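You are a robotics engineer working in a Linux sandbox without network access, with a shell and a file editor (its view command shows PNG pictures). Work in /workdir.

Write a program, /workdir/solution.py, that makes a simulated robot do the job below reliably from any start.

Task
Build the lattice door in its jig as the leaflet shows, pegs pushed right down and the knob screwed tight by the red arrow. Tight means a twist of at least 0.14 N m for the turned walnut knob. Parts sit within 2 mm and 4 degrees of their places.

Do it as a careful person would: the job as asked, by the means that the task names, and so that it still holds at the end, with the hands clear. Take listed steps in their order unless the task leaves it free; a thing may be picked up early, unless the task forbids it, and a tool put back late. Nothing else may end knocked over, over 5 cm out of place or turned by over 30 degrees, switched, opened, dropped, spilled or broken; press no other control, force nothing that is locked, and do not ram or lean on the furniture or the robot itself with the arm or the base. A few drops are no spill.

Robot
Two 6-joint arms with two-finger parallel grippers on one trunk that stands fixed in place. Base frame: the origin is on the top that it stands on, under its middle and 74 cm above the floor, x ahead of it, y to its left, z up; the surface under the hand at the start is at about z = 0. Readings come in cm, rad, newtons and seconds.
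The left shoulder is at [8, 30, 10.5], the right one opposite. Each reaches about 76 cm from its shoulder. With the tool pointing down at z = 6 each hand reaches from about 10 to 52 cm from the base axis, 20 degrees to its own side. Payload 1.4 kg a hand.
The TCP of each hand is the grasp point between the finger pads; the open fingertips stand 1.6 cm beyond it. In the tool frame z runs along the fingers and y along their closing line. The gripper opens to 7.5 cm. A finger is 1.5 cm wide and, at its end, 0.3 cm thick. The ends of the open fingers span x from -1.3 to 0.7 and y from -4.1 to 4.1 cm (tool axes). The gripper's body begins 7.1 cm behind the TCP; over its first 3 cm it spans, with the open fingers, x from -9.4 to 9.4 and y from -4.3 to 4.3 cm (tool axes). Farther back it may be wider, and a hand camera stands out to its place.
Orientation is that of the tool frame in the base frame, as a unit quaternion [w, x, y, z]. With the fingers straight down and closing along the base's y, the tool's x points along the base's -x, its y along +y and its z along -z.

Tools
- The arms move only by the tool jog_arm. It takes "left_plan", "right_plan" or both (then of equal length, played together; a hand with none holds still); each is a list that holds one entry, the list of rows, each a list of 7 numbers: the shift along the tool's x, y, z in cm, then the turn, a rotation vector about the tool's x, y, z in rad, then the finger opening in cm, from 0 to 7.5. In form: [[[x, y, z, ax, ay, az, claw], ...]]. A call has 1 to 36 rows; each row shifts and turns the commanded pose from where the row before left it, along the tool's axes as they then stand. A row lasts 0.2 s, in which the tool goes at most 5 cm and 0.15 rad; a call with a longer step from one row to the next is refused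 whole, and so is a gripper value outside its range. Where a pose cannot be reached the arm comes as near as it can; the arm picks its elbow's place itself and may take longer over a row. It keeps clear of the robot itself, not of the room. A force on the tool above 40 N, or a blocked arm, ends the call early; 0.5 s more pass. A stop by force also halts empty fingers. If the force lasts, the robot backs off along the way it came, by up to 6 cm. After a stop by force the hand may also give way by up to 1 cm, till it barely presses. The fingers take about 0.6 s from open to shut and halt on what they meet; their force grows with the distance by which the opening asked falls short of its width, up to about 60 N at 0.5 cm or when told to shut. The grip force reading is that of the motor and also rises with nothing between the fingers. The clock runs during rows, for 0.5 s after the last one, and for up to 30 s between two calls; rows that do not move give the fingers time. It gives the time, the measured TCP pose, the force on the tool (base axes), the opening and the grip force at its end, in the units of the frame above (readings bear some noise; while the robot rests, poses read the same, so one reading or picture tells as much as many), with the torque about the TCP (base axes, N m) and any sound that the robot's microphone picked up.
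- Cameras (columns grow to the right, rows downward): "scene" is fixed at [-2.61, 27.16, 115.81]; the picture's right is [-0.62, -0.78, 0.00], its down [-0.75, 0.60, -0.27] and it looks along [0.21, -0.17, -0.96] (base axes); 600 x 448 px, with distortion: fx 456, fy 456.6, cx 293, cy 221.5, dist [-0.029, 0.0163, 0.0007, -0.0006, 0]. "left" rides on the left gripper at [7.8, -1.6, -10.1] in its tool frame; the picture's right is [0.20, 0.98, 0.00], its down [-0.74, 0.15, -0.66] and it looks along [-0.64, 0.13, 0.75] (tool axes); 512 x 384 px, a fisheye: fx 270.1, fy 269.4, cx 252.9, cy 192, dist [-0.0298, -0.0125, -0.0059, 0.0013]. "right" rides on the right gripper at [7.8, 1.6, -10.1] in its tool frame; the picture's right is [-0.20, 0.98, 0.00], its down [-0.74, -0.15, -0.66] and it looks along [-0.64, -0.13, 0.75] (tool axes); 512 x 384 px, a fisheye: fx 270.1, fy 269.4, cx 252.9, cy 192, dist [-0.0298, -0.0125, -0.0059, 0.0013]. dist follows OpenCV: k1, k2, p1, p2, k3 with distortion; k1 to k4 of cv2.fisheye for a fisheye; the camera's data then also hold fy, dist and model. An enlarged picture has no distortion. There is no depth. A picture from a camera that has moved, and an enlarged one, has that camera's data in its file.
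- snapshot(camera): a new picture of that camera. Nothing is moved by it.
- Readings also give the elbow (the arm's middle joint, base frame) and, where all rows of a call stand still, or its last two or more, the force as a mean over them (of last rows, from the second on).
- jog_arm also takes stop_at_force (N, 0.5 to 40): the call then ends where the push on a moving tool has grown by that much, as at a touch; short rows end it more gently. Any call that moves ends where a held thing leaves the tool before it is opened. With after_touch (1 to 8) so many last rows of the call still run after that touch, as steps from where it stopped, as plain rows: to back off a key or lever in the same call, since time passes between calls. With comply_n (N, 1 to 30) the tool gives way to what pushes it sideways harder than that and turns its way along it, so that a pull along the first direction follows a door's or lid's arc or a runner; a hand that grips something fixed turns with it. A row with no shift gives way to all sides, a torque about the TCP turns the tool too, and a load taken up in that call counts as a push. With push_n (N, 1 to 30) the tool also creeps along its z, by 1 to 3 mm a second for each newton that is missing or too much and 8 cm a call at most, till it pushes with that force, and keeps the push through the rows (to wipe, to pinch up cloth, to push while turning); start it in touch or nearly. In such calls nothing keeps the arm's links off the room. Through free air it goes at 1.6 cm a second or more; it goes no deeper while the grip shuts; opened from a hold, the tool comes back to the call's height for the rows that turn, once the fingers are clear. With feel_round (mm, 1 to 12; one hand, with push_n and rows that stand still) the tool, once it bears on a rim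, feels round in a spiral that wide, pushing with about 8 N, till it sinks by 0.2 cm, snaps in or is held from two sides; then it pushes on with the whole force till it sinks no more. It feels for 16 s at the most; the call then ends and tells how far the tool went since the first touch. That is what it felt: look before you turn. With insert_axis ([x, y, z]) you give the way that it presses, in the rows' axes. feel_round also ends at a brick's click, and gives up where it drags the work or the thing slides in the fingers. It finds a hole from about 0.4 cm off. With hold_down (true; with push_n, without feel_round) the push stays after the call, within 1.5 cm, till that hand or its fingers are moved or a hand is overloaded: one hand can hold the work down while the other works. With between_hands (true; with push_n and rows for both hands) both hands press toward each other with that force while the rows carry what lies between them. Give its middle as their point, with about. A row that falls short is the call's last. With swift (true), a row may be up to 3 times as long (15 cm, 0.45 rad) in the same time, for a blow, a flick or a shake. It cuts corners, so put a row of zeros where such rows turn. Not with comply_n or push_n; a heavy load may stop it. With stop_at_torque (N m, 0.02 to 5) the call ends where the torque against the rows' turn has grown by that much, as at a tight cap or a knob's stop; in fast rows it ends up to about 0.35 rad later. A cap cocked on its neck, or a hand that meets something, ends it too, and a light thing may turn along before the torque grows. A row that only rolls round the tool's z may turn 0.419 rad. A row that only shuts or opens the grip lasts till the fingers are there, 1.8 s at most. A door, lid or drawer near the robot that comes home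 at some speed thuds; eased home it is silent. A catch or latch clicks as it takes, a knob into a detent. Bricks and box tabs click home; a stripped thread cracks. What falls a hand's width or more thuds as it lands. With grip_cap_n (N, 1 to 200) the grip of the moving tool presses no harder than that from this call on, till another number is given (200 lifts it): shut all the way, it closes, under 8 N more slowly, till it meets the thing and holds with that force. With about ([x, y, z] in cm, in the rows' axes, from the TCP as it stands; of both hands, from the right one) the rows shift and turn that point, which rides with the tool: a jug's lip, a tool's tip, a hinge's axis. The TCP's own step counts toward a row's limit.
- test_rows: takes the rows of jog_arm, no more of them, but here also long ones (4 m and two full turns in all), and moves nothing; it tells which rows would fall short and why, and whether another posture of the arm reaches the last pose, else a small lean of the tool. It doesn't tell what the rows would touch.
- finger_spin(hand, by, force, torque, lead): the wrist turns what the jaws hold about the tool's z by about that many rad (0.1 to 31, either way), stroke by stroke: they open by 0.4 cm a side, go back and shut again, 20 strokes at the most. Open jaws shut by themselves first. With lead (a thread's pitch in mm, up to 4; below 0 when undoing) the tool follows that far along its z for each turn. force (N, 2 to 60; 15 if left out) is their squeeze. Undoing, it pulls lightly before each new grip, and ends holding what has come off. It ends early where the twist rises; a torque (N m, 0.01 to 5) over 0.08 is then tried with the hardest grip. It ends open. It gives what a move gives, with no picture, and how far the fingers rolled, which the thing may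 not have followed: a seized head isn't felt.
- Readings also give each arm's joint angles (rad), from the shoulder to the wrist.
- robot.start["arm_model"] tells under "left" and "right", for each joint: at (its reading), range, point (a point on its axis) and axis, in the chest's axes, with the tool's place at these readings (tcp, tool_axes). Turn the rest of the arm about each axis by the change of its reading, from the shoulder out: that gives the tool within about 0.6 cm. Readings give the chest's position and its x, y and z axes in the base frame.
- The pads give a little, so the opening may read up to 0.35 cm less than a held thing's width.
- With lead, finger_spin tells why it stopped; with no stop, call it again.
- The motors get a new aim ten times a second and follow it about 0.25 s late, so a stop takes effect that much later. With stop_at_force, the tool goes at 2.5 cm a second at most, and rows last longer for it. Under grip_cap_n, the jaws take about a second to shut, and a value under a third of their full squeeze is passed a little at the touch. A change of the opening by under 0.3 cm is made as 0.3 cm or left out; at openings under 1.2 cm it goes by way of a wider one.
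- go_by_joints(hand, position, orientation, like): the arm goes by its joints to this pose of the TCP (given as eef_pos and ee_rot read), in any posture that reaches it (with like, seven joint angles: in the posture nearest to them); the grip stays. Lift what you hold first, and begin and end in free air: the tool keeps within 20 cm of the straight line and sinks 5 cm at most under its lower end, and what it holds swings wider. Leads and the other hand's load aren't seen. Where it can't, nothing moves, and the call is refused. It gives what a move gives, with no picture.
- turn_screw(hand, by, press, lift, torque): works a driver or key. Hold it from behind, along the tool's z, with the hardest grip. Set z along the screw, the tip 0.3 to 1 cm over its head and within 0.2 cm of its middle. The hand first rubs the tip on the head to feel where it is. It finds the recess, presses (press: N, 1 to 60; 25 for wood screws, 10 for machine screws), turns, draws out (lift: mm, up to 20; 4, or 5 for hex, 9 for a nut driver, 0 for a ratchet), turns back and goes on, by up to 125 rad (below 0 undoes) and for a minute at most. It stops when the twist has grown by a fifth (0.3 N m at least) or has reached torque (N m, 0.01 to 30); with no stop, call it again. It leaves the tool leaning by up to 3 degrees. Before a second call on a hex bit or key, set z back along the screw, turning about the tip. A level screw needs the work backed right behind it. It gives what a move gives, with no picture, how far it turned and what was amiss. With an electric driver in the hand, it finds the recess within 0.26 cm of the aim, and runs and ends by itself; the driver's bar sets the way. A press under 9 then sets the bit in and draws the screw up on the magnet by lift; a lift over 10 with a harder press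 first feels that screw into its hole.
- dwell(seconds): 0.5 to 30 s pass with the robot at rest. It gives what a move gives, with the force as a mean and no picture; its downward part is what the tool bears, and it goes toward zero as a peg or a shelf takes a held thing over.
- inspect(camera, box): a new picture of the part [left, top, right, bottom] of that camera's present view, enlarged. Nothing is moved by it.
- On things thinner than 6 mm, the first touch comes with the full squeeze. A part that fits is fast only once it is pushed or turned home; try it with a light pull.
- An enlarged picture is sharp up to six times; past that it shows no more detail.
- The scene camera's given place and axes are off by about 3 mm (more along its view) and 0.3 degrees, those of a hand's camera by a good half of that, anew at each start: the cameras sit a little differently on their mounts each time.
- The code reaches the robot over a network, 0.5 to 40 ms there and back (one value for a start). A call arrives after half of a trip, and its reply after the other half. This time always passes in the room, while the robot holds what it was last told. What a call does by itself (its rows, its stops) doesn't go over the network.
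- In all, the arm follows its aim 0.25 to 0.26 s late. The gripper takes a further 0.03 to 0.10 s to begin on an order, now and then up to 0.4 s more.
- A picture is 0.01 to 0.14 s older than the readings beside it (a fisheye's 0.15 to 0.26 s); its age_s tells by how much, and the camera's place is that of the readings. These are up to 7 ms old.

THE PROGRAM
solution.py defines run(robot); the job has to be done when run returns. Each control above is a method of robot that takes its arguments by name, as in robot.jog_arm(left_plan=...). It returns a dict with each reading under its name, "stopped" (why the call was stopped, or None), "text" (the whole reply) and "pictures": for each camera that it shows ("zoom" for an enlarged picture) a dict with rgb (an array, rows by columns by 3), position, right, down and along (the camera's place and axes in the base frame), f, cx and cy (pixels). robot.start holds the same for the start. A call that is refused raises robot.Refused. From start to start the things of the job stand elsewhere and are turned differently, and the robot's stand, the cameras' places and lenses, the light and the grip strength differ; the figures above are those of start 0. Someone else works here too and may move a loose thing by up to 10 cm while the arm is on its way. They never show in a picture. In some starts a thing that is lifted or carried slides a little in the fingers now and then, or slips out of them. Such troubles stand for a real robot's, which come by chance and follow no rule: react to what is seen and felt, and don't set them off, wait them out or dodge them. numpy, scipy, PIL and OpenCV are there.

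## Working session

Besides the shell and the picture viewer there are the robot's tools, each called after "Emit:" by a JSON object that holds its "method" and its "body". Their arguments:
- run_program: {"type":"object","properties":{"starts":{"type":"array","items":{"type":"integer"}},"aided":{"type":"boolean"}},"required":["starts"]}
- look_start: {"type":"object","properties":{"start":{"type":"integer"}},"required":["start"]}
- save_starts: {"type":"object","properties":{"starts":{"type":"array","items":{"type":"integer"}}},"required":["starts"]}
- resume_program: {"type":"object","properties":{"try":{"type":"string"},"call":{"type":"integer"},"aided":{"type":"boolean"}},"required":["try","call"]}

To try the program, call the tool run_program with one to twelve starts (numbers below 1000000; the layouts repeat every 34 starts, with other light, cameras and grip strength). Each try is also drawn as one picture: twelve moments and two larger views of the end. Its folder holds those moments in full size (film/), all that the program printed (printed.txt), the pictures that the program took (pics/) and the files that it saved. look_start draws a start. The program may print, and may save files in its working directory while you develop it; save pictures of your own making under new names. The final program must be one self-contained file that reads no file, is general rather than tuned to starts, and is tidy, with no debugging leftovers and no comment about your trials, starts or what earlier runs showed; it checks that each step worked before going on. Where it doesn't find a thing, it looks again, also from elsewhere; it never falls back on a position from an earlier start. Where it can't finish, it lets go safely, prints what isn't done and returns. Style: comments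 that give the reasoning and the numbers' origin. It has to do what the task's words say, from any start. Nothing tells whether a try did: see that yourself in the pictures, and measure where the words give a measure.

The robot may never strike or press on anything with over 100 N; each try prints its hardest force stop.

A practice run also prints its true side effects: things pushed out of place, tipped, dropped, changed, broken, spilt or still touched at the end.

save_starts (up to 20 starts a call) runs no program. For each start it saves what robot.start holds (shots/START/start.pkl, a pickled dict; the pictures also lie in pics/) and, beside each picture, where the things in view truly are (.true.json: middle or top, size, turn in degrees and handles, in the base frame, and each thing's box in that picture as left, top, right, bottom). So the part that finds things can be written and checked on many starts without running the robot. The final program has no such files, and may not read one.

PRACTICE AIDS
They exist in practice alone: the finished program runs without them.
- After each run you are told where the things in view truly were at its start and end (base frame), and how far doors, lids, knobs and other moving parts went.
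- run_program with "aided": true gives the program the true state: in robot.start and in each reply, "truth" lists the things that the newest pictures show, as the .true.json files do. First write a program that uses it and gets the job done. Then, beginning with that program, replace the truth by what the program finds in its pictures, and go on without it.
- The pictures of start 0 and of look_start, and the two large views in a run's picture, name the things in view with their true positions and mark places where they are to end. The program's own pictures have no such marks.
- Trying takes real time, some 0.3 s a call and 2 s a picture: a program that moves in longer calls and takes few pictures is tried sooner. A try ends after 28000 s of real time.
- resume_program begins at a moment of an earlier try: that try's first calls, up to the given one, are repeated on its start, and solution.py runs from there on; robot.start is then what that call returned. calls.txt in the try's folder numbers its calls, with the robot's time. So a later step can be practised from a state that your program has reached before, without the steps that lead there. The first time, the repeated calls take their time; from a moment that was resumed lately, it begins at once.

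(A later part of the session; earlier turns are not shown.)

```bash
cd /workdir && cat parts/15_things.py
```

```text
# ------------------------------------------------------------------------------- the jig and the parts
# All sizes were measured in enlarged pictures of the things themselves.

BOARD = 1.2  # the jig's board, on which the door lies
STOP_X, STOP_Y = 9.935, 12.435  # inner faces of the jig's corner stops
ARROW = [(-10.3, 0, BOARD), (-12.11, 1.21, BOARD), (-12.11, -1.21, BOARD), (-10.3, 0, BOARD)]
CORNERS = list(itertools.product((-1, 1), repeat=2))


def jig_shape():
    blocks = [box((-12.5, 12.5), (-15, 15), (0, BOARD), PLY),
              box((-6.936, 6.936), (-9.44, 9.44), (BOARD, BOARD + 0.39), BLUE)]
    for a, b in CORNERS:
        for xs, ys in (((-3.99, 0.856), (0, 0.856)), ((0, 0.856), (-3.99, 0))):
            blocks.append(box(a * np.add(STOP_X, xs), b * np.add(STOP_Y, ys), (BOARD, BOARD + 0.54), BEECH))
    return Shape(blocks, [ARROW] + [ring(a * 11.41, b * 13.92, BOARD, 0.4) for a, b in CORNERS], spacing=0.53)


def teeth(half_length, notches, width):
    """The stretches of a part's length that are left between its notches."""
    ends = [-half_length] + [x + side * width / 2 for x in notches for side in (-1, 1)] + [half_length]
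    return list(zip(ends[::2], ends[1::2]))


def member_shape(half_length, lap_side, notches, studded=False, d=(2.635, 1.3, 0.8, 0.56, 0.6, 0.43, 1.3, 0.3, 0.4)):
    """A stile (its end laps below, lap_side -1) or a rail (laps above), with blind notches toward +y."""
    lap, half_width, half_height, notch, deep, hole, inset, stud, floor = d
    shoulder, back = half_length - lap, half_width - deep
    width, height = (-half_width, half_width), (-half_height, half_height)
    blocks = [box((-shoulder, shoulder), (-half_width, back), height, CHERRY),
              box((-shoulder, shoulder), (back, half_width), (-half_height, -floor), CHERRY)]
    blocks += [box(xs, (back, half_width), (-floor, half_height), CHERRY) for xs in teeth(shoulder, notches, notch)]
    blocks += [box((end * shoulder, end * half_length), width, (0, lap_side * half_height), CHERRY) for end in (-1, 1)]
    if studded:
        blocks.append(lathe([(stud, half_height), (stud, 1.5), (stud - 0.1, 1.6)], BRASS))
    top = max(0, lap_side * half_height)
    return Shape(blocks, [ring(end * (half_length - inset), 0, top, hole) for end in (-1, 1)])


def bar_shape(half_length, notch_side, notches, d=(0.25, 0.6, 0.56, -0.02)):
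    """A lattice bar, halved from above (notch_side 1) or from below (-1) where the other bars cross it."""
    half_width, half_height, notch, floor = d
    width = (-half_width, half_width)
    blocks = [box((-half_length, half_length), width, (notch_side * floor, -notch_side * half_height), MAPLE)]
    blocks += [box(xs, width, (notch_side * floor, notch_side * half_height), MAPLE)
               for xs in teeth(half_length, notches, notch)]
    return Shape(blocks)


def brace_shape(d=(3.15, 0.2, 0.6, 0.2)):
    """A corner brace, both ends pointed at a right angle."""
    half_length, half_width, half_height, point = d
    return Shape([Block([(a * (half_length - point * abs(b)), b * half_width, c * half_height)
                         for a, c in CORNERS for b in (-1, 0, 1)], WALNUT)], spacing=0.2)


def peg_shape(d=(0.4, 1.4, 0.1, 0.14)):
    radius, half, ease, rise = d
    return Shape([lathe([(radius - ease, -half), (radius, rise - half), (radius, half - rise), (radius - ease, half)],
                        WALNUT)], spacing=0.15)


def knob_shape():
    return Shape([lathe([(0.91, -1.25), (0.91, -0.98), (0.7, -0.34)], WALNUT),
                  lathe([(0.7, -0.34), (1.4, 0.2), (1.4, 1.07), (1.28, 1.25)], WALNUT)], spacing=0.2)


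def tray_shape(d=(11.16, 13.46, 0.9, -2.6, 10.52, 1.2, 1.92, 1.22, 6.6, 3.59, 6.8, 0.66, 0.58, 0.44)):
    """The parts board with its block for pegs and its low combs."""
    x, y, top, near, far, side, high, comb, long, inner, outer, slot, slit, hole = d
    blocks = [box((-x, x), (-y, y), (0, top), PLY), box((near, far), (-12 - side, -12 + side), (top, high), BEECH)]
    for rows, middle, spans in (((long,), 6, teeth(7.2, (-6, -3, 0, 3, 6), slot)),
                                ((inner, outer), -6.1, teeth(2.8, (-1.6, 1.6), slit))):
        blocks += [box((a * row - 0.5, a * row + 0.5), np.add(middle, ys), (top, comb), BEECH)
                   for row in rows for a in (-1, 1) for ys in spans]
    return Shape(blocks, [ring(at, -12, high, hole) for at in (-1, 2.3, 5.6, 8.9)], spacing=0.53)


JIG, TRAY = jig_shape(), tray_shape()

DOWN = np.diag([-1.0, 1, -1])  # the tool's axes with the fingers straight down
TIP_CORNERS = np.array([(0.7, 0, 1.6), (-0.45, 0, 1.6)])
Grip = collections.namedtuple("Grip", "cost tool width")  # tool: its pose in the part's frame


def fingers_at(lean, x, floor, flip=0):
    """The tool pointing down but for a lean, its lowest tip corner at the floor and its pads' middle over x."""
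    axes = rot(flip * math.pi * Z) @ DOWN @ rot(lean * Y)
    corners, pad = TIP_CORNERS @ axes.T, axes @ (0, 0, 1.1)
    return pose((x - pad[0], -pad[1], floor - corners[:, 2].min()), axes)


class Kind:
    """A kind of part: its shape, the poses in which it looks the same (twins), and the ways to hold it, each
    of which stands for its twins too. A long part lies along its x and a round one along its z; +z is up in
    the door."""

    def __init__(self, name, shape, half, turns=1, reversible=False):
        self.name, self.shape, self.half = name, shape, np.array(half)
        self.material, self.round = shape.blocks[0].material, turns > 2
        self.twins = np.array([turned(2 * math.pi * k / turns * Z) @ turned(end * math.pi * X)
                               for k in range(turns) for end in range(1 + reversible)])
        faces = range(2 if reversible else 4)
        # The ways in which it can lie along a heading.
        if self.round:
            # On its side, the knob's foot sinks by 0.33 rad, as it is slimmer than the cap.
            self.rests = [turned(angle * Y) for angle in ((0, math.pi / 2) if reversible else (0, 1.24, -1.24, math.pi))]
        else:
            self.rests = [turned(end * math.pi * Z) @ turned(face * math.pi / 2 * X)
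                          for end in range(3 - turns) for face in faces]
        grips = self.round_grips() if self.round else self.long_grips(faces, range(3 - turns))
        self.grips = sorted(grips, key=lambda grip: grip.cost)
        r = self.half.min()
        self.spheres = np.array([(*place, r) for place in itertools.product(
            *(np.linspace(r - h, h - r, math.ceil((h - r) / max(r, 0.4) / 0.7) + 1) for h in self.half))])

    def long_grips(self, faces, flips):
        """Across any face, anywhere short of the ends; the tips stay 0.2 cm above the underside if they can."""
        spots = np.linspace(-0.7, 0.7, 13 if self.half[0] > 5 else 7) * self.half[0]
        for face, flip, x, lean in itertools.product(faces, flips, spots, np.arange(-0.6, 0.81, 0.2)):
            width, height = self.half[1:][::-1 if face % 2 else 1]
            floor = max(0.2 - height, height - 1.05) if height > 0.3 else 0.03 - height
            # The camera sees only what lies ahead of the fingers, so it is better to have a little more there.
            cost = 3 * abs(lean) + 3 * abs(x / self.half[0] + 0.1 * (2 * flip - 1))
            yield Grip(cost, turned(face * math.pi / 2 * X) @ fingers_at(lean, x, floor, flip), 2 * width)

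    def round_grips(self):
        """By the upper end: from above, and from the side for a part that lies."""
        radius, height = self.half[1:]
        for lean in np.arange(-0.6, 0.81, 0.2):
            yield Grip(3 * abs(lean), fingers_at(lean, 0, height - 1.05), 2 * radius)
        for flip, lean in itertools.product((0, 1), np.arange(-0.6, 0.91, 0.15)):
            tool = fingers_at(lean, 0.55 - height, max(0.03 - radius, -0.8), flip)
            yield Grip(1 + 3 * abs(lean), turned(math.pi / 2 * Y) @ tool, 2 * radius)


STUDDED = Kind("studded stile", member_shape(12.35, -1, (-5, 0, 5), True), (12.35, 1.3, 0.8))
PLAIN = Kind("plain stile", member_shape(12.35, -1, (-5, 0, 5)), (12.35, 1.3, 0.8))
RAIL = Kind("rail", member_shape(9.85, 1, (-2.5, 2.5)), (9.85, 1.3, 0.8))
LONG = Kind("long bar", bar_shape(10.3, 1, (-5, 0, 5)), (10.3, 0.25, 0.6), 2)
SHORT = Kind("short bar", bar_shape(7.8, -1, (-2.5, 2.5)), (7.8, 0.25, 0.6), 2)
BRACE = Kind("brace", brace_shape(), (3.15, 0.2, 0.6), 2, True)
PEG = Kind("peg", peg_shape(), (0.4, 0.4, 1.4), 24, True)
KNOB = Kind("knob", knob_shape(), (1.4, 1.4, 1.25), 24)
KINDS = [STUDDED, PLAIN, RAIL, LONG, SHORT, BRACE, PEG, KNOB]


class Slot:
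    """A part's place in the jig's frame. Each guide (slot, x, y, axes) names an earlier part that it has to
    meet at that point, along those axes."""

    def __init__(self, kind, x, y, height, yaw=0.0, guides=()):
        self.kind, self.pose, self.guides = kind, pose((x, y, BOARD + height), rot(yaw * math.pi * Z)), guides


def leaflet():
    """The leaflet's steps, each a list of slots whose order is free. The red arrow lies toward -x."""
    stiles = {a: Slot(kind, a * 8.55, 0, 0.8, a / 2) for a, kind in ((-1, STUDDED), (1, PLAIN))}
    rails = {b: Slot(RAIL, 0, b * 11.05, 0.8, (b + 1) / 2, [(stiles[a], a * 8.55, b * 11.05, "xy") for a in stiles])
             for b in (-1, 1)}
    pegs = [Slot(PEG, a * 8.55, b * 11.05, 1.4, 0, [(rails[b], a * 8.55, b * 11.05, "xy")]) for a, b in CORNERS]
    longs = {a: Slot(LONG, a * 2.5, 0, 1.0, 0.5, [(rails[b], a * 2.5, b * 10, "xy") for b in rails]) for a in (-1, 1)}
    shorts = {b: Slot(SHORT, 0, b * 5, 1.0, 0, [(stiles[a], a * 7.5, b * 5, "xy") for a in stiles]
                      + [(longs[a], a * 2.5, b * 5, "xy") for a in longs]) for b in (0, -1, 1)}
    braces = [Slot(BRACE, a * 5, b * 7.5, 1.0, -a * b / 4,
                   [(longs[a], a * 2.75, b * 9.75, "x"), (rails[b], a * 2.75, b * 9.75, "y"),
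                    (stiles[a], a * 7.25, b * 5.25, "x"), (shorts[b], a * 7.25, b * 5.25, "y")]) for a, b in CORNERS]
    knob = Slot(KNOB, -8.55, 0, 2.85, 0, [(stiles[-1], -8.55, 0, "xy")])
    return [[stiles[-1]], [stiles[1]], list(rails.values()), pegs, list(longs.values()), list(shorts.values()),
            braces, [knob]]


STEPS = leaflet()
```

```bash
cd /workdir && cat parts/20_vision.py
```

```text
# ------------------------------------------------------------------------------------------------ vision

# Materials as log(R/G), log(G/B) with their scatter, and the range of log(G) about that of lit plywood.
# Adding 14 to the 8-bit values undoes the toe of the sRGB curve, so that shade leaves these ratios alone.
COLOURS = np.array([
    (-0.048, 0.028, 0.030, -1.40, -0.10),  # mat
    (0.040, 0.050, 0.040, -2.50, -0.80),  # black
    (-0.138, -0.057, 0.030, -0.70, 0.40),  # blue
    (0.163, 0.329, 0.040, -0.90, 0.35),  # plywood
    (0.273, 0.426, 0.045, -1.00, 0.30),  # beech
    (0.515, 0.415, 0.055, -1.40, -0.10),  # cherry
    (0.305, 0.230, 0.055, -2.00, -0.50),  # walnut
    (0.110, 0.205, 0.035, -0.60, 0.60),  # maple
    (0.028, 0.056, 0.030, -0.50, 0.80),  # white
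    (0.220, 0.850, 0.120, -1.60, 0.50),  # brass
], np.float32)
# Side faces take on the colour of what lies beside them, so each material may partly pass for some others.
KIN = np.eye(OTHER + 1, dtype=np.float32)
KIN[MAPLE, [PLY, BEECH, WHITE]] = 0.35, 0.35, 0.5
KIN[WALNUT, [CHERRY, BLACK]] = 0.45, 0.25
KIN[CHERRY, WALNUT] = 0.3


def chroma(rgb):
    return np.log(rgb + np.float32(14)) @ np.array([[1, 0, 0], [-1, 1, 1], [0, -1, 0]], np.float32)


class Palette:
    """Tells materials apart for one camera, whose cast and gain are taken from the jig's plywood and panel."""

    def __init__(self):
        self.offset, self.gain, self.doubt = np.array([0, 0, math.log(150)], np.float32), 1.0, 2.0

    def learn(self, plywood, panel):
        plywood, panel = chroma(plywood), chroma(panel)
        span = COLOURS[PLY, :2] - COLOURS[BLUE, :2]
        self.gain = float((plywood - panel)[:2] @ span / (span @ span))
        middle = (plywood + panel)[:2] / 2 - self.gain * (COLOURS[PLY, :2] + COLOURS[BLUE, :2]) / 2
        self.offset, self.doubt = np.array([*middle, plywood[2]], np.float32), 1.0

    def shares(self, rgb):
        """The likelihood of each material, along a new last axis."""
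        c = (chroma(rgb) - self.offset)[..., None]
        hue = (c[..., 0, :] / self.gain - COLOURS[:, 0]) ** 2 + (c[..., 1, :] / self.gain - COLOURS[:, 1]) ** 2
        light = np.maximum(np.maximum(COLOURS[:, 3] - c[..., 2, :], c[..., 2, :] - COLOURS[:, 4]), 0)
        misfit = (hue / COLOURS[:, 2] ** 2 + (light / 0.12) ** 2) / self.doubt ** 2
        weight = (1 + misfit / 8) ** -5
        weight = np.concatenate([weight, np.full_like(weight[..., :1], 0.002)], axis=-1)
        return weight / weight.sum(axis=-1, keepdims=True)


def shaded(eye, points, balls):
    """Which points lie behind one of these spheres as seen from an eye."""
    rays, hidden = points - eye, np.zeros(len(points), bool)
    lengths = np.linalg.norm(rays, axis=1)
    for ball, radius in zip(balls[:, :3] - eye, balls[:, 3]):
        ahead = np.clip(rays @ ball / lengths, 0, lengths)
        hidden |= (ball @ ball + ahead * (ahead - 2 * rays @ ball / lengths) < radius ** 2) & (ahead > 0)
    return hidden


class View:
    """A picture without distortion, the pose of its camera, and the bodies of the robot that block it."""

    def __init__(self, picture, camera, palette, blockers=()):
        self.rgb, self.f = picture["rgb"], picture["f"]
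        self.centre = np.array([picture["cx"], picture["cy"]])
        self.camera, self.palette, self.blockers = camera, palette, list(blockers)
        self.size, self.balls = np.array(self.rgb.shape[1::-1]), np.zeros((0, 4))

    def project(self, points):
        local = apply(inv(self.camera), points)
        return self.centre + self.f * local[..., :2] / np.maximum(local[..., 2:], 0.1)

    def inside(self, pixels, border=2):
        return np.all((pixels >= border) & (pixels <= self.size - 1 - border), axis=-1)

    def rays(self, pixels):
        flat = (np.asarray(pixels, float) - self.centre) / self.f
        return unit(flat @ self.camera[:3, :2].T + self.camera[:3, 2])

    def on_level(self, pixels, height):
        rays = self.rays(pixels)
        return self.camera[:3, 3] + rays * ((height - self.camera[2, 3]) / np.minimum(rays[..., 2:], -0.02))

    def hidden(self, points, bodies=()):
        """Which points are behind one of the bodies, each a (shape, pose, margin), or behind the robot."""
        hidden = shaded(self.camera[:3, 3], points, self.balls)
        for shape, where, margin in itertools.chain(bodies, self.blockers):
            back = inv(where)
            hidden |= shape.hides(apply(back, self.camera[:3, 3]), apply(back, points), margin)
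        return hidden

    def colours(self, pixels, blur=0.0):
        image = cv2.GaussianBlur(self.rgb, (0, 0), blur) if blur else self.rgb
        grid = np.ascontiguousarray(pixels, np.float32)
        return cv2.remap(image.astype(np.float32), grid, None, cv2.INTER_LINEAR, borderMode=cv2.BORDER_REPLICATE)


class Trace:
    """The edge samples of some bodies that show in one view, and how they slide across themselves in the
    picture when all the bodies move by a small twist in a given frame."""

    def __init__(self, view, bodies, frame, others):
        eye, found = view.camera[:3, 3], []
        for number, (shape, where) in enumerate(bodies):
            rows = shape.rows
            sight = unit(apply(inv(where), eye) - rows[:, :3])
            one, other = np.sum(rows[:, 6:9] * sight, axis=1), np.sum(rows[:, 9:12] * sight, axis=1)
            outline = ((one > 0) != (other > 0)) & ~shape.hollow
            # A crease beside a face that is seen almost edge-on merges with the outline next to it.
            crease = np.where(shape.hollow, np.sum(shape.hollow_face * sight, axis=1), np.minimum(one, other)) > 0.08
            shows = outline | (crease & ~shape.smooth)
            rows, axes = rows[shows], where[:3, :3].T
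            found.append(np.column_stack([apply(where, rows[:, :3]), rows[:, 3:6] @ axes,
                                          (rows[:, 6:9] + rows[:, 9:12]) @ axes, rows[:, 12], outline[shows],
                                          np.full(len(rows), number), np.flatnonzero(shows)]))
        found = np.vstack(found)
        found = found[view.inside(view.project(found[:, :3]), 3)]
        found = found[~view.hidden(found[:, :3], [(shape, where, -0.01) for shape, where in bodies] + list(others))]
        self.view, self.points, self.pixels = view, found[:, :3], view.project(found[:, :3])
        self.material, self.body, self.row = (found[:, k].astype(int) for k in (9, 11, 12))
        self.outline = found[:, 10] > 0
        along = (view.project(self.points + 0.01 * found[:, 3:6]) - self.pixels) * 100
        self.length = np.linalg.norm(along, axis=1)
        self.weight = np.minimum(self.length / 4, 1)  # samples less than 4 px apart tell the same thing
        self.along = unit(along)
        across = self.along[:, ::-1] * [1, -1]
        local = apply(inv(view.camera), self.points)
        push = np.column_stack([across, -np.sum(across * local[:, :2], axis=1) / local[:, 2]]) * view.f / local[:, 2:]
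        push = push @ view.camera[:3, :3].T
        outward = np.where(np.sum(push * found[:, 6:9], axis=1) < 0, -1.0, 1.0)[:, None]
        self.across, push = across * outward, push * outward @ frame[:3, :3]
        self.slide = np.hstack([push, np.cross(apply(inv(frame), self.points), push)])

    def read(self, stride, reach):
        """Along each sample's normal, from -reach to reach strides: the size of the colour step, and a
        response from 0 to 1 that tells how much the place looks like this edge of this material."""
        steps = np.arange(-reach - 2, reach + 3) * stride
        sideways = self.along * np.clip(self.length / 4, 0.5, 1.5 * stride)[:, None]
        grid = self.pixels[:, None] + steps[:, None] * self.across[:, None]
        grid = np.vstack([grid - sideways[:, None], grid, grid + sideways[:, None]])
        colour = self.view.colours(grid, 0.5 * stride if stride > 1 else 0).reshape(3, -1, len(steps), 3).mean(axis=0)
        own = (self.view.palette.shares(colour) @ KIN[self.material, :, None])[..., 0]
        within, beyond = own[:, :-4], own[:, 4:]
        self.step = np.linalg.norm(colour[:, 3:-1] - colour[:, 1:-3], axis=2)
        contrast = self.step / (colour[:, 2:-2].mean(axis=2) + 30)
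        edge = contrast ** 2 / (contrast ** 2 + 0.12 ** 2)
        crest = self.step / (cv2.dilate(self.step, np.ones((1, 3))) + 1e-6)
        edge *= crest ** 2
        fits = np.where(self.outline[:, None], within * (1 - 0.5 * beyond), 0.8 * np.sqrt(within * beyond))
        fits[self.material == OTHER] = 0.7
        self.response = edge * (0.15 + 0.85 * fits)


class Fit:
    """The result of match: the motion found, its covariance, and how well the edges then agree."""

    def __init__(self, motion, covariance=None, score=0.0, support=0.0, traces=()):
        self.motion, self.covariance, self.score, self.support, self.traces = motion, covariance, score, support, traces


def search(slide, response, weight, mean, covariance, rng):
    """The twist that puts the most samples on edges: a cross-entropy search, then a sweep along each main
    axis, since the few samples that fix a long part along its length count little in the search."""
    count, width = response.shape
    start = np.arange(count) * width
    root = np.linalg.cholesky(covariance)
    slide, weighted = (slide @ root).astype(np.float32), (response * weight[:, None]).astype(np.float32)
    centre = np.linalg.solve(root, mean)

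    def merit(tries, table):
        index = np.clip(tries.astype(np.float32) @ slide.T + width / 2, 0, width - 1).astype(np.int32)
        return table.ravel()[index + start].sum(axis=1) - 0.15 * np.sum((tries - centre) ** 2, axis=1)

    best, spread = np.zeros(6), np.eye(6)
    for blur in (1.6, 1.3, 1.0, 0.8):
        table = cv2.GaussianBlur(weighted, (9, 1), blur) * blur
        tries = np.vstack([np.zeros(6), best, best + rng.standard_normal((300, 6)) @ spread.T])
        elite = tries[np.argsort(-merit(tries, table))[:20]]
        best = elite[0]
        spread = np.linalg.cholesky((elite - best).T @ (elite - best) / len(elite) + 1e-4 * np.eye(6))
    for axis in np.tile(np.linalg.eigh(slide.T @ slide)[1].T[::-1], (2, 1)):
        tries = best + np.linspace(-1, 1, 41)[:, None] ** 3 * 3 * axis
        best = tries[np.argmax(merit(tries, table))]
    return root @ best


def polish(traces, reach, mean, covariance, start):
    """Robust least squares on the nearest edge crests, found to a fraction of a pixel. Blur makes dark things
    look slimmer and bright ones stouter, so a seventh unknown lets the whole outline swell."""
    slide, step, response, weight, outline = (np.concatenate([getattr(t, name) for t in traces])
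                                              for name in ("slide", "step", "response", "weight", "outline"))
    left, here, right = step[:, :-2], step[:, 1:-1], step[:, 2:]
    crests = np.arange(1 - reach, reach) + 0.5 * (left - right) / np.minimum(left - 2 * here + right, -1e-6)
    strength = np.where((here >= left) & (here > right), response[:, 1:-1], 0)
    slide, mean, found = np.column_stack([slide, outline]), np.append(mean, 0), np.append(start, 0)
    prior, each = block_diag(np.linalg.inv(covariance), 1 / 0.3 ** 2), np.arange(len(slide))
    for width in (1.5, 1.2, 0.9, 0.7, 0.6, 0.6):
        pull = strength * np.exp(-0.5 * ((crests - (slide @ found)[:, None]) / width) ** 2)
        nearest = pull.argmax(axis=1)
        # A good crest is true to 0.4 px; twice that allows for errors that do not average out along an edge.
        trust = weight * pull[each, nearest] / 0.8 ** 2
        information = slide.T @ (trust[:, None] * slide) + prior
        found = np.linalg.solve(information, slide.T @ (trust * crests[each, nearest]) + prior @ mean)
    agreed = (strength * np.exp(-0.5 * (crests - (slide @ found)[:, None]) ** 2)).max(axis=1)
    for trace, share in zip(traces, np.split(agreed, np.cumsum([len(t.weight) for t in traces])[:-1])):
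        trace.agreed = share
    for trace, b in zip(traces, np.split(crests[each, nearest] - slide @ found, np.cumsum([len(t.weight) for t in traces])[:-1])): trace.miss, trace.swell = b, found[6]  #DBG
    return found[:6], np.linalg.inv(information)[:6, :6], float(agreed @ weight), float(weight.sum())


def match(views, bodies, frame, doubt, others=()):
    """Find the common motion of the bodies, each a (shape, pose), that lays their edges on those in the
    views. doubt holds the standard deviations (or the covariance) of that motion's twist in the given frame."""
    prior = np.diag(np.square(doubt)) if np.ndim(doubt) == 1 else doubt
    rng, total, window, result = np.random.default_rng(0), np.eye(4), prior, Fit(np.eye(4))
    settled = 0
    for _ in range(7):
        motion = frame @ total @ inv(frame)
        moved = [(shape, motion @ where) for shape, where in bodies]
        traces = [t for t in (Trace(view, moved, frame @ total, others) for view in views) if len(t.weight)]
        if sum(len(t.weight) for t in traces) < 6:
            return Fit(np.eye(4))
        slide = np.vstack([t.slide for t in traces])
        scatter = np.percentile(np.sqrt(np.sum(slide @ window * slide, axis=1)), 85)
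        stride, mean = max(1.0, scatter / 5), -untwist(total)
        reach = 4 if settled else int(np.clip(3 * scatter / stride + 2, 5, 15))
        for trace in traces:
            trace.read(stride, reach)
        six = np.zeros(6)
        if not settled:
            six = search(slide / stride, np.vstack([t.response for t in traces]),
                         np.concatenate([t.weight for t in traces]), mean if window is prior else six, window, rng)
        if stride > 1:
            # What is left to search is about a stride across the edges, and no more than before along them.
            left = np.linalg.inv(slide.T @ slide / len(slide) / (0.9 * stride) ** 2 + np.linalg.inv(window))
            total, window = total @ twist(six), (left + left.T) / 2
            continue
        six, covariance, agreed, weight = polish(traces, reach, mean, prior, six)
        total = total @ twist(six)
        result = Fit(frame @ total @ inv(frame), covariance, agreed / weight, weight, traces)
        settled += 1
        if np.abs(slide @ six).max() < 1.0 or settled > 2:
            break
        window = 0.01 * window if scatter > 0.5 else window
    return result
```

```bash
cd /workdir && cat parts/30_arm.py parts/40_bench.py
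```

```text
# ---------------------------------------------------------------------------------------------- the arms

# Joint ranges and link lengths are those of robot.start["arm_model"], for an arm that stands straight up.
LOW = np.array([-2.58, -1.536, 0.035, -1.536, -1.536, -2.059])
HIGH = np.array([2.58, 2.059, 3.054, 1.536, 1.536, 2.059])
UPPER_ARM, FOREARM, FOREARM_BEND, WRIST = 26.4, math.hypot(6, 24.5), math.atan2(6, 24.5), 7.4
HAND = np.array([4.4, 0, 16.63])
FOLDED = np.array([0, -0.5, 2.05, 1.4, 0, 0])  # the hand drawn in, 16 cm above the bench


def forward(base, q):
    """The tool's pose at these joint angles, and the place and the axis of each joint."""
    out, side = np.array([math.cos(q[0]), math.sin(q[0]), 0]), np.array([-math.sin(q[0]), math.cos(q[0]), 0])
    pitches = np.array([q[1], q[1] + q[2] - FOREARM_BEND, q[1] + q[2] + q[3]])
    links = np.outer(np.sin(pitches), out) + np.outer(np.cos(pitches), Z)
    places = np.cumsum([base, 2 * out, UPPER_ARM * links[0], FOREARM * links[1], WRIST * links[2], 0 * Z], axis=0)
    front = math.cos(pitches[2]) * out - math.sin(pitches[2]) * Z
    axes = np.column_stack([front, side, links[2]]) @ rot(q[4] * X) @ rot(q[5] * Z)
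    return pose(places[5] + axes @ HAND, axes), places, np.array([Z, side, side, side, front, axes[:, 2]])


def inverse(base, tool):
    """The joint angles for a pose of the tool, whatever their ranges; None beyond the links' reach."""
    x, y, z = (tool[:3, 3] - tool[:3, :3] @ HAND - base).tolist()
    (ax, bx, cx), (ay, by, cy), (_, _, cz) = tool[:3, :3].tolist()
    turn = math.atan2(y, x)
    c, s = math.cos(turn), math.sin(turn)
    pitch = math.atan2(c * cx + s * cy, cz) % (2 * math.pi)
    r, z = math.hypot(x, y) - 2 - WRIST * math.sin(pitch), z - WRIST * math.cos(pitch)
    cosine = (r * r + z * z - UPPER_ARM ** 2 - FOREARM ** 2) / (2 * UPPER_ARM * FOREARM)
    if abs(cosine) > 1:
        return None
    bend = math.acos(cosine)
    shoulder = math.atan2(r, z) - math.atan2(FOREARM * math.sin(bend), UPPER_ARM + FOREARM * cosine)
    elbow = bend + FOREARM_BEND
    return np.array([turn, shoulder, elbow, pitch - shoulder - elbow, math.asin(min(1, max(-1, s * cx - c * cy))),
                     math.atan2(c * ay - s * ax, c * by - s * bx)])


def slack(q):
    """How far joint angles are from the ends of their ranges and from a stretched elbow."""
    return -1.0 if q is None else min((q - LOW).min(), (HIGH - q).min(), q[2] - FOREARM_BEND - 0.25)


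# Sections of a finger from its tip up: z, back x, front x, and its inner and outer y from the pad's plane.
FINGER = np.array([(1.6, -0.39, 0.7, 0, 0.29), (-1.0, -3.16, 0.66, 0.064, 0.77),
                   (-3.5, -5.8, 0.75, 0.15, 1.8), (-5.3, -9.6, 0.8, 0.3, 2.7), (-7.0, -9.6, 0.8, 0.3, 2.7)])


def finger_shape(side, pieces, spacing):
    return Shape([Block([(x, side * y, z) for z, *xs, inner, outer in FINGER[k:k + 2] for x in xs
                         for y in (inner, outer)], BLACK) for k in range(pieces)], spacing=spacing)


def finger_spheres():
    spheres = []
    for z in (1.45, 1.05, 0.55, -0.05, -0.8, -1.7, -2.8, -4.2, -6.0):
        back, front, inner, outer = (np.interp(-z, -FINGER[:, 0], FINGER[:, k]) for k in range(1, 5))
        r = (outer - inner) / 2
        count = math.ceil((front - back) / max(0.45, 1.8 * r))
        spheres += [(x, inner + r, z, r) for x in np.linspace(back + r, front - r, count)]
    return np.array(spheres)


FINGER_SPHERES = finger_spheres()
FINGER_TIPS = {side: finger_shape(side, 1, 0.2) for side in (1, -1)}
FINGERS = {side: finger_shape(side, 4, 50) for side in (1, -1)}
# The plate that carries the fingers, the motor behind it, and the camera on its stick, all with some room.
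PALM_SPHERES = np.array([(x, y, -7.5, 1.7) for x in np.linspace(-8.5, -0.4, 5) for y in np.linspace(-3.2, 3.2, 4)]
                        + [(-4.4, 0, z, 3.7) for z in (-10.5, -13.5, -16.5)] + [(-8.5, 0, -9.8, 2)]
                        + [(x, 0, -11.5, 1.7) for x in (0, 2, 4, 6)] + [(8.5, y, -10.8, 2.1) for y in (-1.7, 1.7)])
PALM = Shape([box((-9.8, 0.9), (-4.5, 4.5), (-8.7, -6.2), BLACK), box((-7.6, -1.2), (-3.2, 3.2), (-22, -8.7), BLACK)],
             spacing=50)


def link_spheres(places, axes):
    """Spheres along the upper arm, the forearm, which starts 6 cm above the elbow, and the wrist with its motor."""
    _, shoulder, elbow, wrist, hand, _ = places
    knee = elbow + 6 * unit(rot((FOREARM_BEND - math.pi / 2) * axes[1]) @ (wrist - elbow))
    centres = [np.linspace(shoulder, elbow, 6)[3:], np.linspace(knee, wrist, 7), hand, hand - 5.5 * axes[4]]
    return np.column_stack([np.vstack(centres), [5.5, 5.5, 6] + [5] * 7 + [4.5, 4.2]])


# What makes the true pose differ from the readings, with standard deviations: offsets of the six joints,
# their sag under the hand's weight, their backlash, a shift of the base, a twist of the tool on its wrist,
# and a last twist for what all these miss, which holds only nearby. The sag is always downward.
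ERRORS = np.array([0.04, 0.012, 0.015, 0.035, 0.03, 0.04] + [0.005] * 6 + [0.0008] * 6 + [2, 2, 0.7]
                  + [0.1] * 3 + [0.003] * 3 + [0.09] * 3 + [0.004] * 3)
SAG = np.array([0] * 7 + [-0.004, -0.004, -0.005, -0.003] + [0] * 22)


class Trouble(Exception):
    """A step did not work out; the job looks again and tries anew."""


def reading_pose(reply, name):
    return pose(reply[name + "_eef_pos"], Rotation.from_quat(np.roll(reply[name + "_ee_rot"], -1)).as_matrix())


def camera_pose(picture):
    axes = np.column_stack([picture["right"], picture["down"], picture["along"]])
    return pose(picture["position"], Rotation.from_matrix(axes).as_matrix())


def carried(where, spheres):
    return np.column_stack([apply(where, spheres[:, :3]), spheres[:, 3]])


def hand_spheres(opening):
    finger = FINGER_SPHERES + [0, opening / 2, 0, 0]
    return np.vstack([finger, finger * [1, -1, 1, 1], PALM_SPHERES])


class Arm:
    """One arm: what it was told, what it reads, and a Kalman filter's belief of where it truly is.
    While it holds a part, load is the part's kind and hold its pose in the tool's frame."""

    def __init__(self, robot, name):
        self.robot, self.name, self.side = robot, name, 1 if name == "left" else -1
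        self.base = np.array([6, 30 * self.side, 10.5])
        self.errors, self.covariance = SAG.copy(), np.diag(ERRORS ** 2)
        self.read = self.aim = reading_pose(robot.start, name)
        self.q, self.flank = inverse(self.base, self.read), np.zeros(6)
        self.opening = self.width = robot.start[name + "_width"]
        self.lens = robot.start["pictures"][name]
        self.mount = self.given_mount = inv(self.read) @ camera_pose(self.lens)
        self.palette, self.reply = Palette(), robot.start
        self.load = self.hold = None

    # ---- where the arm truly is

    def model(self, q):
        """The tool's true pose at these readings, and how its twist depends on the errors."""
        tool, places, axes = forward(self.base, q)
        levers = np.cross(axes, apply(tool, (-4, 0, -9)) - places)[:, 2] / [30, 30, 30, 10, 10, 10]
        bends = np.hstack([np.eye(6), np.diag(levers), np.diag(self.flank)])
        joints, base, fixed, local = np.split(self.errors, [18, 21, 27])
        tool, places, axes = forward(self.base + base, q + bends @ joints)
        tool = tool @ twist(fixed + local)
        back = np.kron(np.eye(2), tool[:3, :3].T)
        moves = back @ np.hstack([np.cross(axes, tool[:3, 3] - places), axes]).T
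        return tool, np.hstack([moves @ bends, back[:, :3], np.eye(6), np.eye(6)])

    @property
    def tool(self):
        return self.model(self.q)[0]

    @property
    def foot(self):
        return self.base + self.errors[18:21]

    def reach(self, goal, spare=0.06):
        """Roughly the readings for a true pose, if the joints have that much to spare there; else None."""
        q = inverse(self.foot, goal)
        return None if q is None or slack(q - self.errors[:6]) < spare else q - self.errors[:6]

    def aim_for(self, goal):
        """The reading at which the tool is truly at the goal."""
        q = self.reach(goal, 0.01)
        for _ in range(2):
            if slack(q) < 0:
                raise Trouble(f"the {self.name} hand cannot reach its goal")
            aim = forward(self.base, q)[0] @ inv(self.model(q)[0]) @ goal
            q = inverse(self.base, aim)
        return aim

    def note(self, read):
        """Take in a new reading; the local error fades with the way that the tool has gone."""
        distance, angle = gap(read, self.read)
        keep = np.ones(len(ERRORS))
        keep[-6:] = math.exp(-(distance + 20 * angle) / 12)
        self.errors = self.errors * keep
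        self.covariance = self.covariance * np.outer(keep, keep) + np.diag(ERRORS ** 2 * (1 - keep ** 2))
        q = inverse(self.base, read)
        if q is not None:
            self.flank = np.clip(self.flank + (q - self.q) / 0.003, -1, 1)
            self.q = q
        self.read = read

    def locate(self, views, bodies, others=(), unsure=0):
        """Correct the belief from views, all taken here, of bodies whose places are known, or known but for
        the covariance unsure (in the tool's frame). The fit's motion is what is left for the bodies."""
        tool, slope = self.model(self.q)
        prior = slope @ self.covariance @ slope.T + unsure
        fit = match(views, bodies, tool, 2 * prior + np.diag([0.05] * 3 + [0.002] * 3) ** 2, others)
        if fit.score < 0.17 or fit.support < 40:
            return None
        noise = fit.covariance + np.diag([0.003] * 3 + [0.0002] * 3) ** 2
        gain = self.covariance @ slope.T @ np.linalg.inv(prior + noise)
        self.errors = self.errors + gain @ untwist(inv(tool) @ inv(fit.motion) @ tool)
        self.covariance = self.covariance - gain @ slope @ self.covariance
        self.covariance = (self.covariance + self.covariance.T) / 2
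        fit.motion = self.tool @ inv(tool) @ fit.motion
        for view in views:
            view.camera, view.blockers = self.tool @ self.mount, self.bodies()
        return fit

    def spheres(self, q, opening=None, loaded=True):
        """Spheres that fill the arm and its load at these readings."""
        tool, places, axes = forward(self.foot, q + self.errors[:6])
        spheres = [carried(tool, hand_spheres(self.width if opening is None else opening)), link_spheres(places, axes)]
        if loaded and self.load:
            spheres.append(carried(tool @ self.hold, self.load.spheres))
        return np.vstack(spheres)

    def trunk(self, q):
        """Spheres along the base and the upper arm, as they block the arm's own view."""
        places = forward(self.foot, q + self.errors[:6])[1]
        centres = np.vstack([self.foot - np.outer((8.5, 5.5, 2.5), Z), np.linspace(places[1], places[2], 8)])
        return np.column_stack([centres, [4.2] * 3 + [5, 5] + [4.4] * 5 + [6]])

    def bodies(self):
        """The hand as it blocks a view."""
        tool = self.tool
        return [(FINGERS[side], tool @ pose(side * self.width / 2 * Y), 0.12) for side in (1, -1)] + [(PALM, tool, 0.5)]

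    # ---- moving

    def took(self, reply):
        """Take in a call's reply. Where the call ended early, the robot's aim is where it now stands."""
        self.reply, self.width = reply, reply[self.name + "_width"]
        self.note(reading_pose(reply, self.name))
        if reply["stopped"]:
            log("  STOP", self.name, reply["stopped"][:150])  #DBG
            self.aim = self.read
        return reply

    def play(self, aims=(), opening=None, rest=1, **options):
        """Send one row for each aim, and then rows that stand still. Tells why it stopped early, if it did."""
        self.opening = float(np.clip(self.opening if opening is None else opening, 0, 7.5))
        aims = list(aims)
        aims += [aims[-1] if aims else self.aim] * rest
        for first in range(0, len(aims), 36):
            some = aims[first:first + 36]
            rows = [untwist(inv(a) @ b).tolist() + [self.opening] for a, b in zip([self.aim] + some, some)]
            reply = self.robot.jog_arm(**{self.name + "_plan": [rows]}, **options)
            self.aim = some[-1]
            if self.took(reply)["stopped"]:
                break
        return self.reply["stopped"]

    def move(self, goal, step=1.0, **options):
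        """Take the tool to a true pose along a straight line, a step (cm) in each row."""
        return self.play(line(self.aim, self.aim_for(goal), step), **options)

    def settle(self, goal, within=0.1, tries=4):
        """The soft joints leave the tool up to a centimetre off: move the aim by what is missing."""
        for _ in range(tries):
            miss = untwist(inv(self.tool) @ goal)
            if np.abs(miss * [1, 1, 1, 8, 8, 8]).max() < within or self.play([self.aim @ twist(0.8 * miss)]):
                break

    def follow(self, goal, step=1.0, **options):
        """Go on to a true pose nearby, keeping the sag by which the aim now lies above the tool."""
        sag = (self.aim[2, 3] - self.read[2, 3]) * Z
        return self.move(shifted(goal, sag), step, **options)

    def swing(self, postures):
        """Go through these joint angles at up to 4 cm or 0.135 rad in a row, easing in and out."""
        fine = np.vstack([np.linspace(a, b, 12)[:-1] for a, b in zip(postures, postures[1:])] + [postures[-1]])
        tools = [forward(self.base, q)[0] for q in fine]
        steps = [np.max(np.divide(gap(a, b), (4, 0.135))) for a, b in zip(tools, tools[1:])]
        way = np.cumsum([0] + steps) + 1e-9 * np.arange(len(fine))
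        speeds = np.minimum(1, 0.35 * np.arange(1, math.ceil(way[-1]) + 3))
        marks = np.cumsum(speeds * speeds[::-1])
        marks *= way[-1] / marks[-1]
        return self.play(forward(self.base, [np.interp(mark, way, q) for q in fine.T])[0] for mark in marks)

    # ---- seeing

    def look(self, points=None):
        """An enlarged picture that takes in these points, as far as the lens allows, or else a wide one."""
        flat = np.array([[-0.95, -1.55], [0.95, 0.35]])
        if points is not None:
            local = apply(inv(self.tool @ self.mount), points)
            flat = np.clip(local[:, :2] / np.maximum(local[:, 2:], 1), [-1.1, -1.7], [1.1, 0.6])
        middle = np.maximum((flat.min(axis=0) + flat.max(axis=0)) / 2, -0.82)
        half = max(np.abs(flat - middle).max(), 0.14)
        # The enlargement is a square about the box, so a flat box gives its middle and its width.
        ends = middle + [[-half, 0], [half, 0]]
        radius = np.linalg.norm(ends, axis=1, keepdims=True)
        bent = np.polyval([*self.lens["dist"][::-1], 1], np.arctan(radius) ** 2) * np.arctan(radius)
        pixels = ends / (radius + 1e-9) * bent * self.lens["f"] + [self.lens["cx"], self.lens["cy"]]
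        height, width = self.lens["rgb"].shape[:2]
        (left, right), row = np.clip(pixels[:, 0], 0, width), float(np.clip(pixels[:, 1].mean(), 0, height - 2))
        picture = self.robot.inspect(camera=self.name, box=[float(left), row, float(right), row + 2])["pictures"]["zoom"]
        self.note(camera_pose(picture) @ inv(self.given_mount))
        return View(picture, self.tool @ self.mount, self.palette, self.bodies())

    def find_mount(self):
        """Learn how the camera sits on the hand from the outlines of the open fingertips."""
        view = self.look(apply(self.tool, [(0, side * 5.2, z) for side in (1, -1) for z in (-1, 2)]))
        tool, view.blockers = self.tool, []
        tips = [(FINGER_TIPS[side], tool @ pose(side * self.width / 2 * Y)) for side in (1, -1)]
        fit = match([view], tips, tool, [0.2] * 3 + [0.003] * 3)
        dump("mount", view, fit)  #DBG
        if fit.score > 0.12:
            self.mount = inv(tool) @ inv(fit.motion) @ tool @ self.mount
        log(self.name, "mount %.2f" % fit.score, deg(untwist(self.mount @ inv(self.given_mount))))  #DBG
        return fit.score > 0.12


# --------------------------------------------------------------------------------------------- the bench

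# The bench's top about the jig, which is screwed to its middle. Walls stand behind its far and left edges.
BENCH_X, BENCH_Y = (-37, 39), (-59, 59)


class Thing:
    """A part that has been seen."""

    def __init__(self, kind, where):
        self.kind, self.pose, self.failures = kind, where, 0

    @property
    def place(self):
        return self.pose[:3, 3]

    def boxes(self):
        stud = [(self.pose @ pose(1.2 * Z), (0.3, 0.3, 0.4))] if self.kind is STUDDED else []
        return [(self.pose, self.kind.half)] + stud


def block_boxes(shape, where):
    return [(where @ pose((b.corners.max(axis=0) + b.corners.min(axis=0)) / 2), np.ptp(b.corners, axis=0) / 2)
            for b in shape.blocks]


class Room:
    """Boxes, each a (pose, half sizes), and spheres that an arm has to keep off."""

    def __init__(self, boxes, spheres=np.zeros((0, 4))):
        self.back = np.array([inv(where)[:3] for where, _ in boxes], np.float32)
        self.halves, self.spheres = np.array([half for _, half in boxes], np.float32)[..., None], spheres

    def clearance(self, spheres):
        local = np.abs(self.back[..., :3] @ spheres[:, :3].T.astype(np.float32) + self.back[..., 3:]) - self.halves
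        distance = np.sqrt(np.sum(np.maximum(local, 0) ** 2, axis=1)) + np.minimum(local.max(axis=1), 0)
        least = (distance - spheres[:, 3]).min()
        if len(self.spheres):
            least = min(least, (cdist(self.spheres[:, :3], spheres[:, :3]) - self.spheres[:, 3:] - spheres[:, 3]).min())
        return float(least)

    def heights(self, points):
        """The height of the boxes' tops over these points, each box taken as if it were level."""
        heights = np.zeros(len(points))
        for back, half in zip(self.back, self.halves[..., 0]):
            middle, up = -back[:, :3].T @ back[:, 3], np.abs(back[:, 2])
            near = np.flatnonzero(np.abs(points[:, :2] - middle[:2]).max(axis=1) < np.linalg.norm(half))
            local = (points[near, :2] - middle[:2]) @ back[:, :2].T
            near = near[np.all((np.abs(local) <= half) | (up > 0.7), axis=1)]
            heights[near] = np.maximum(heights[near], middle[2] + up @ half)
        return heights


class Bench:
    """What is known to stand where, and the ways of the arms among it."""

    def __init__(self, robot):
        self.arms = [Arm(robot, "right"), Arm(robot, "left")]
        self.jig = self.tray = self.leaflet = None
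        self.loose, self.placed, self.hints = [], {}, []

    def other(self, arm):
        return self.arms[arm is self.arms[0]]

    def fixtures(self, combs=True):
        """The boxes of all that a loose part may rest on."""
        boxes = [(pose(-5 * Z), (300, 300, 5))]
        if self.jig is not None:
            boxes += block_boxes(JIG, self.jig)
        if self.tray is not None:
            boxes += block_boxes(TRAY, self.tray)[:None if combs else 2]
        return boxes + [b for thing in self.placed.values() for b in thing.boxes()]

    def bodies(self, margin):
        """What is fixed or built in, as it blocks a view."""
        shapes = [(JIG, self.jig)] + [(thing.kind.shape, thing.pose) for thing in self.placed.values()]
        return [(shape, where, margin) for shape, where in shapes + [(TRAY, self.tray)] if where is not None]

    def room(self, arm, without=None):
        """All that this arm has to keep off, but for one thing."""
        boxes = self.fixtures() + [b for thing in self.loose if thing is not without for b in thing.boxes()]
        feet = [a.foot * [1, 1, 0] for a in self.arms]
        for foot in feet:
            boxes += [(pose(foot), (5, 5, 16)), (pose(foot), (4, 10.5, 0.7))]
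        boxes.append((pose(np.mean(feet, axis=0) - [8, 1, 0]), (6.5, 6.5, 60)))  # the pole between the arms
        if self.jig is not None:
            boxes += [(self.jig @ pose((BENCH_X[1] + 52) * X), (50, 300, 300)),
                      (self.jig @ pose((BENCH_Y[1] + 51.5) * Y), (300, 50, 300))]
            # Till the leaflet is found, it may be anywhere behind the jig.
            boxes.append(self.leaflet or (self.jig @ pose((37, 5, 0)), (20, 40, 35)))
        other = self.other(arm)
        return Room(boxes, other.spheres(other.q) + [0, 0, 0, 0.5])

    def route(self, arm, end, room):
        """Postures from here to the end between which the way is free: straight, lifted, or drawn in."""
        start = inverse(arm.base, arm.aim)
        needed = min(1.2, *(room.clearance(arm.spheres(q)) - 0.3 for q in (start, end)))

        def free(a, b):
            count = math.ceil(np.abs(b - a) @ [45, 45, 35, 20, 20, 12] / 2.5) + 1
            return all(room.clearance(arm.spheres(q)) > needed for q in np.linspace(a, b, count))

        def lifted(q, by):
            return q - by * np.eye(6)[1]

        def folded(q):
            return np.array([q[0], *FOLDED[1:5], q[5]])

        ways = [[]] + [[lifted((start + end) / 2, by)] for by in (0.1, 0.25)]
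        ways += [[lifted(start, by), lifted(end, by)] for by in (0.12, 0.3)]
        ways += [[folded(start)], [folded(end)], [folded(start), folded(end)]]
        ways += [[lifted(start, 0.2), folded(start), folded(end), lifted(end, 0.2)]]
        for way in ways:
            postures = [start, *way, end]
            if all(map(free, postures, postures[1:])):
                return postures
        raise Trouble(f"no free way for the {arm.name} arm")

    def travel(self, arm, goal):
        """Take the tool through free air to a true pose, with the other arm out of the way."""
        self.park(self.other(arm))
        if arm.swing(self.route(arm, inverse(arm.base, arm.aim_for(goal)), self.room(arm))):
            raise Trouble(f"the {arm.name} arm was stopped on its way")

    def park(self, arm):
        if np.abs(arm.q - FOLDED).max() > 0.1:
            arm.swing(self.route(arm, FOLDED, self.room(arm)))

    def vantages(self, arm, points, distance, side=Z):
        """Poses of the tool, with their postures, in which the camera has some points about that far off.
        Views from near the given side that have all points clear of the hand and the arm come first."""
        found, points = [], np.reshape(points, (-1, 3))
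        for yaw, lean, cant, row in itertools.product(np.arange(12) * math.pi / 6, np.arange(-0.4, 0.81, 0.2),
                                                      (-0.5, -0.25, 0, 0.25, 0.5), (-0.65, -0.35)):
            sight = arm.mount[:3, :3] @ unit(np.array([0, row, 1]))
            axes = rot(yaw * Z) @ DOWN @ rot(-lean * Y) @ rot(cant * X)
            tool = pose(points.mean(axis=0) - axes @ (arm.mount[:3, 3] + distance * sight), axes)
            q = arm.reach(tool, 0.1) if tool[2, 3] > 7 else None
            if q is not None:
                local = apply(inv(tool @ arm.mount), points)
                beyond = np.maximum(np.abs(local[:, :2] / local[:, 2:] - (0, -0.8)) - (0.85, 0.6), 0).max()
                cost = 2 * math.acos(min(1.0, -side @ axes @ sight)) + 0.6 * row + 0.12 * np.abs(q - arm.q).sum() + 3 * beyond
                if np.linalg.norm(points - arm.foot, axis=1).min() < 25:
                    cost += 4 * shaded(apply(tool, arm.mount[:3, 3]), points, arm.trunk(q)).mean()
                found.append((cost, tool, q))
        return [entry[1:] for entry in sorted(found, key=lambda entry: entry[0])]

    def go_to_one(self, arm, choices):
        """Go to the first of these vantages that is free."""
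        self.park(self.other(arm))
        room = self.room(arm)
        for tool, q in choices:
            if room.clearance(arm.spheres(q)) > 2:
                try:
                    return self.travel(arm, tool) or True
                except Trouble:
                    continue
        return False

    def view(self, arm, points=None):
        """A picture in which the arms count as blocking."""
        view, other = arm.look(points), self.other(arm)
        balls = other.spheres(other.q, loaded=False)
        view.balls = np.vstack([balls[balls[:, 3] > 1.5] + [0, 0, 0, 0.5], other.trunk(other.q), arm.trunk(arm.q)])
        keep_view(arm, view)  #DBG
        return view
```

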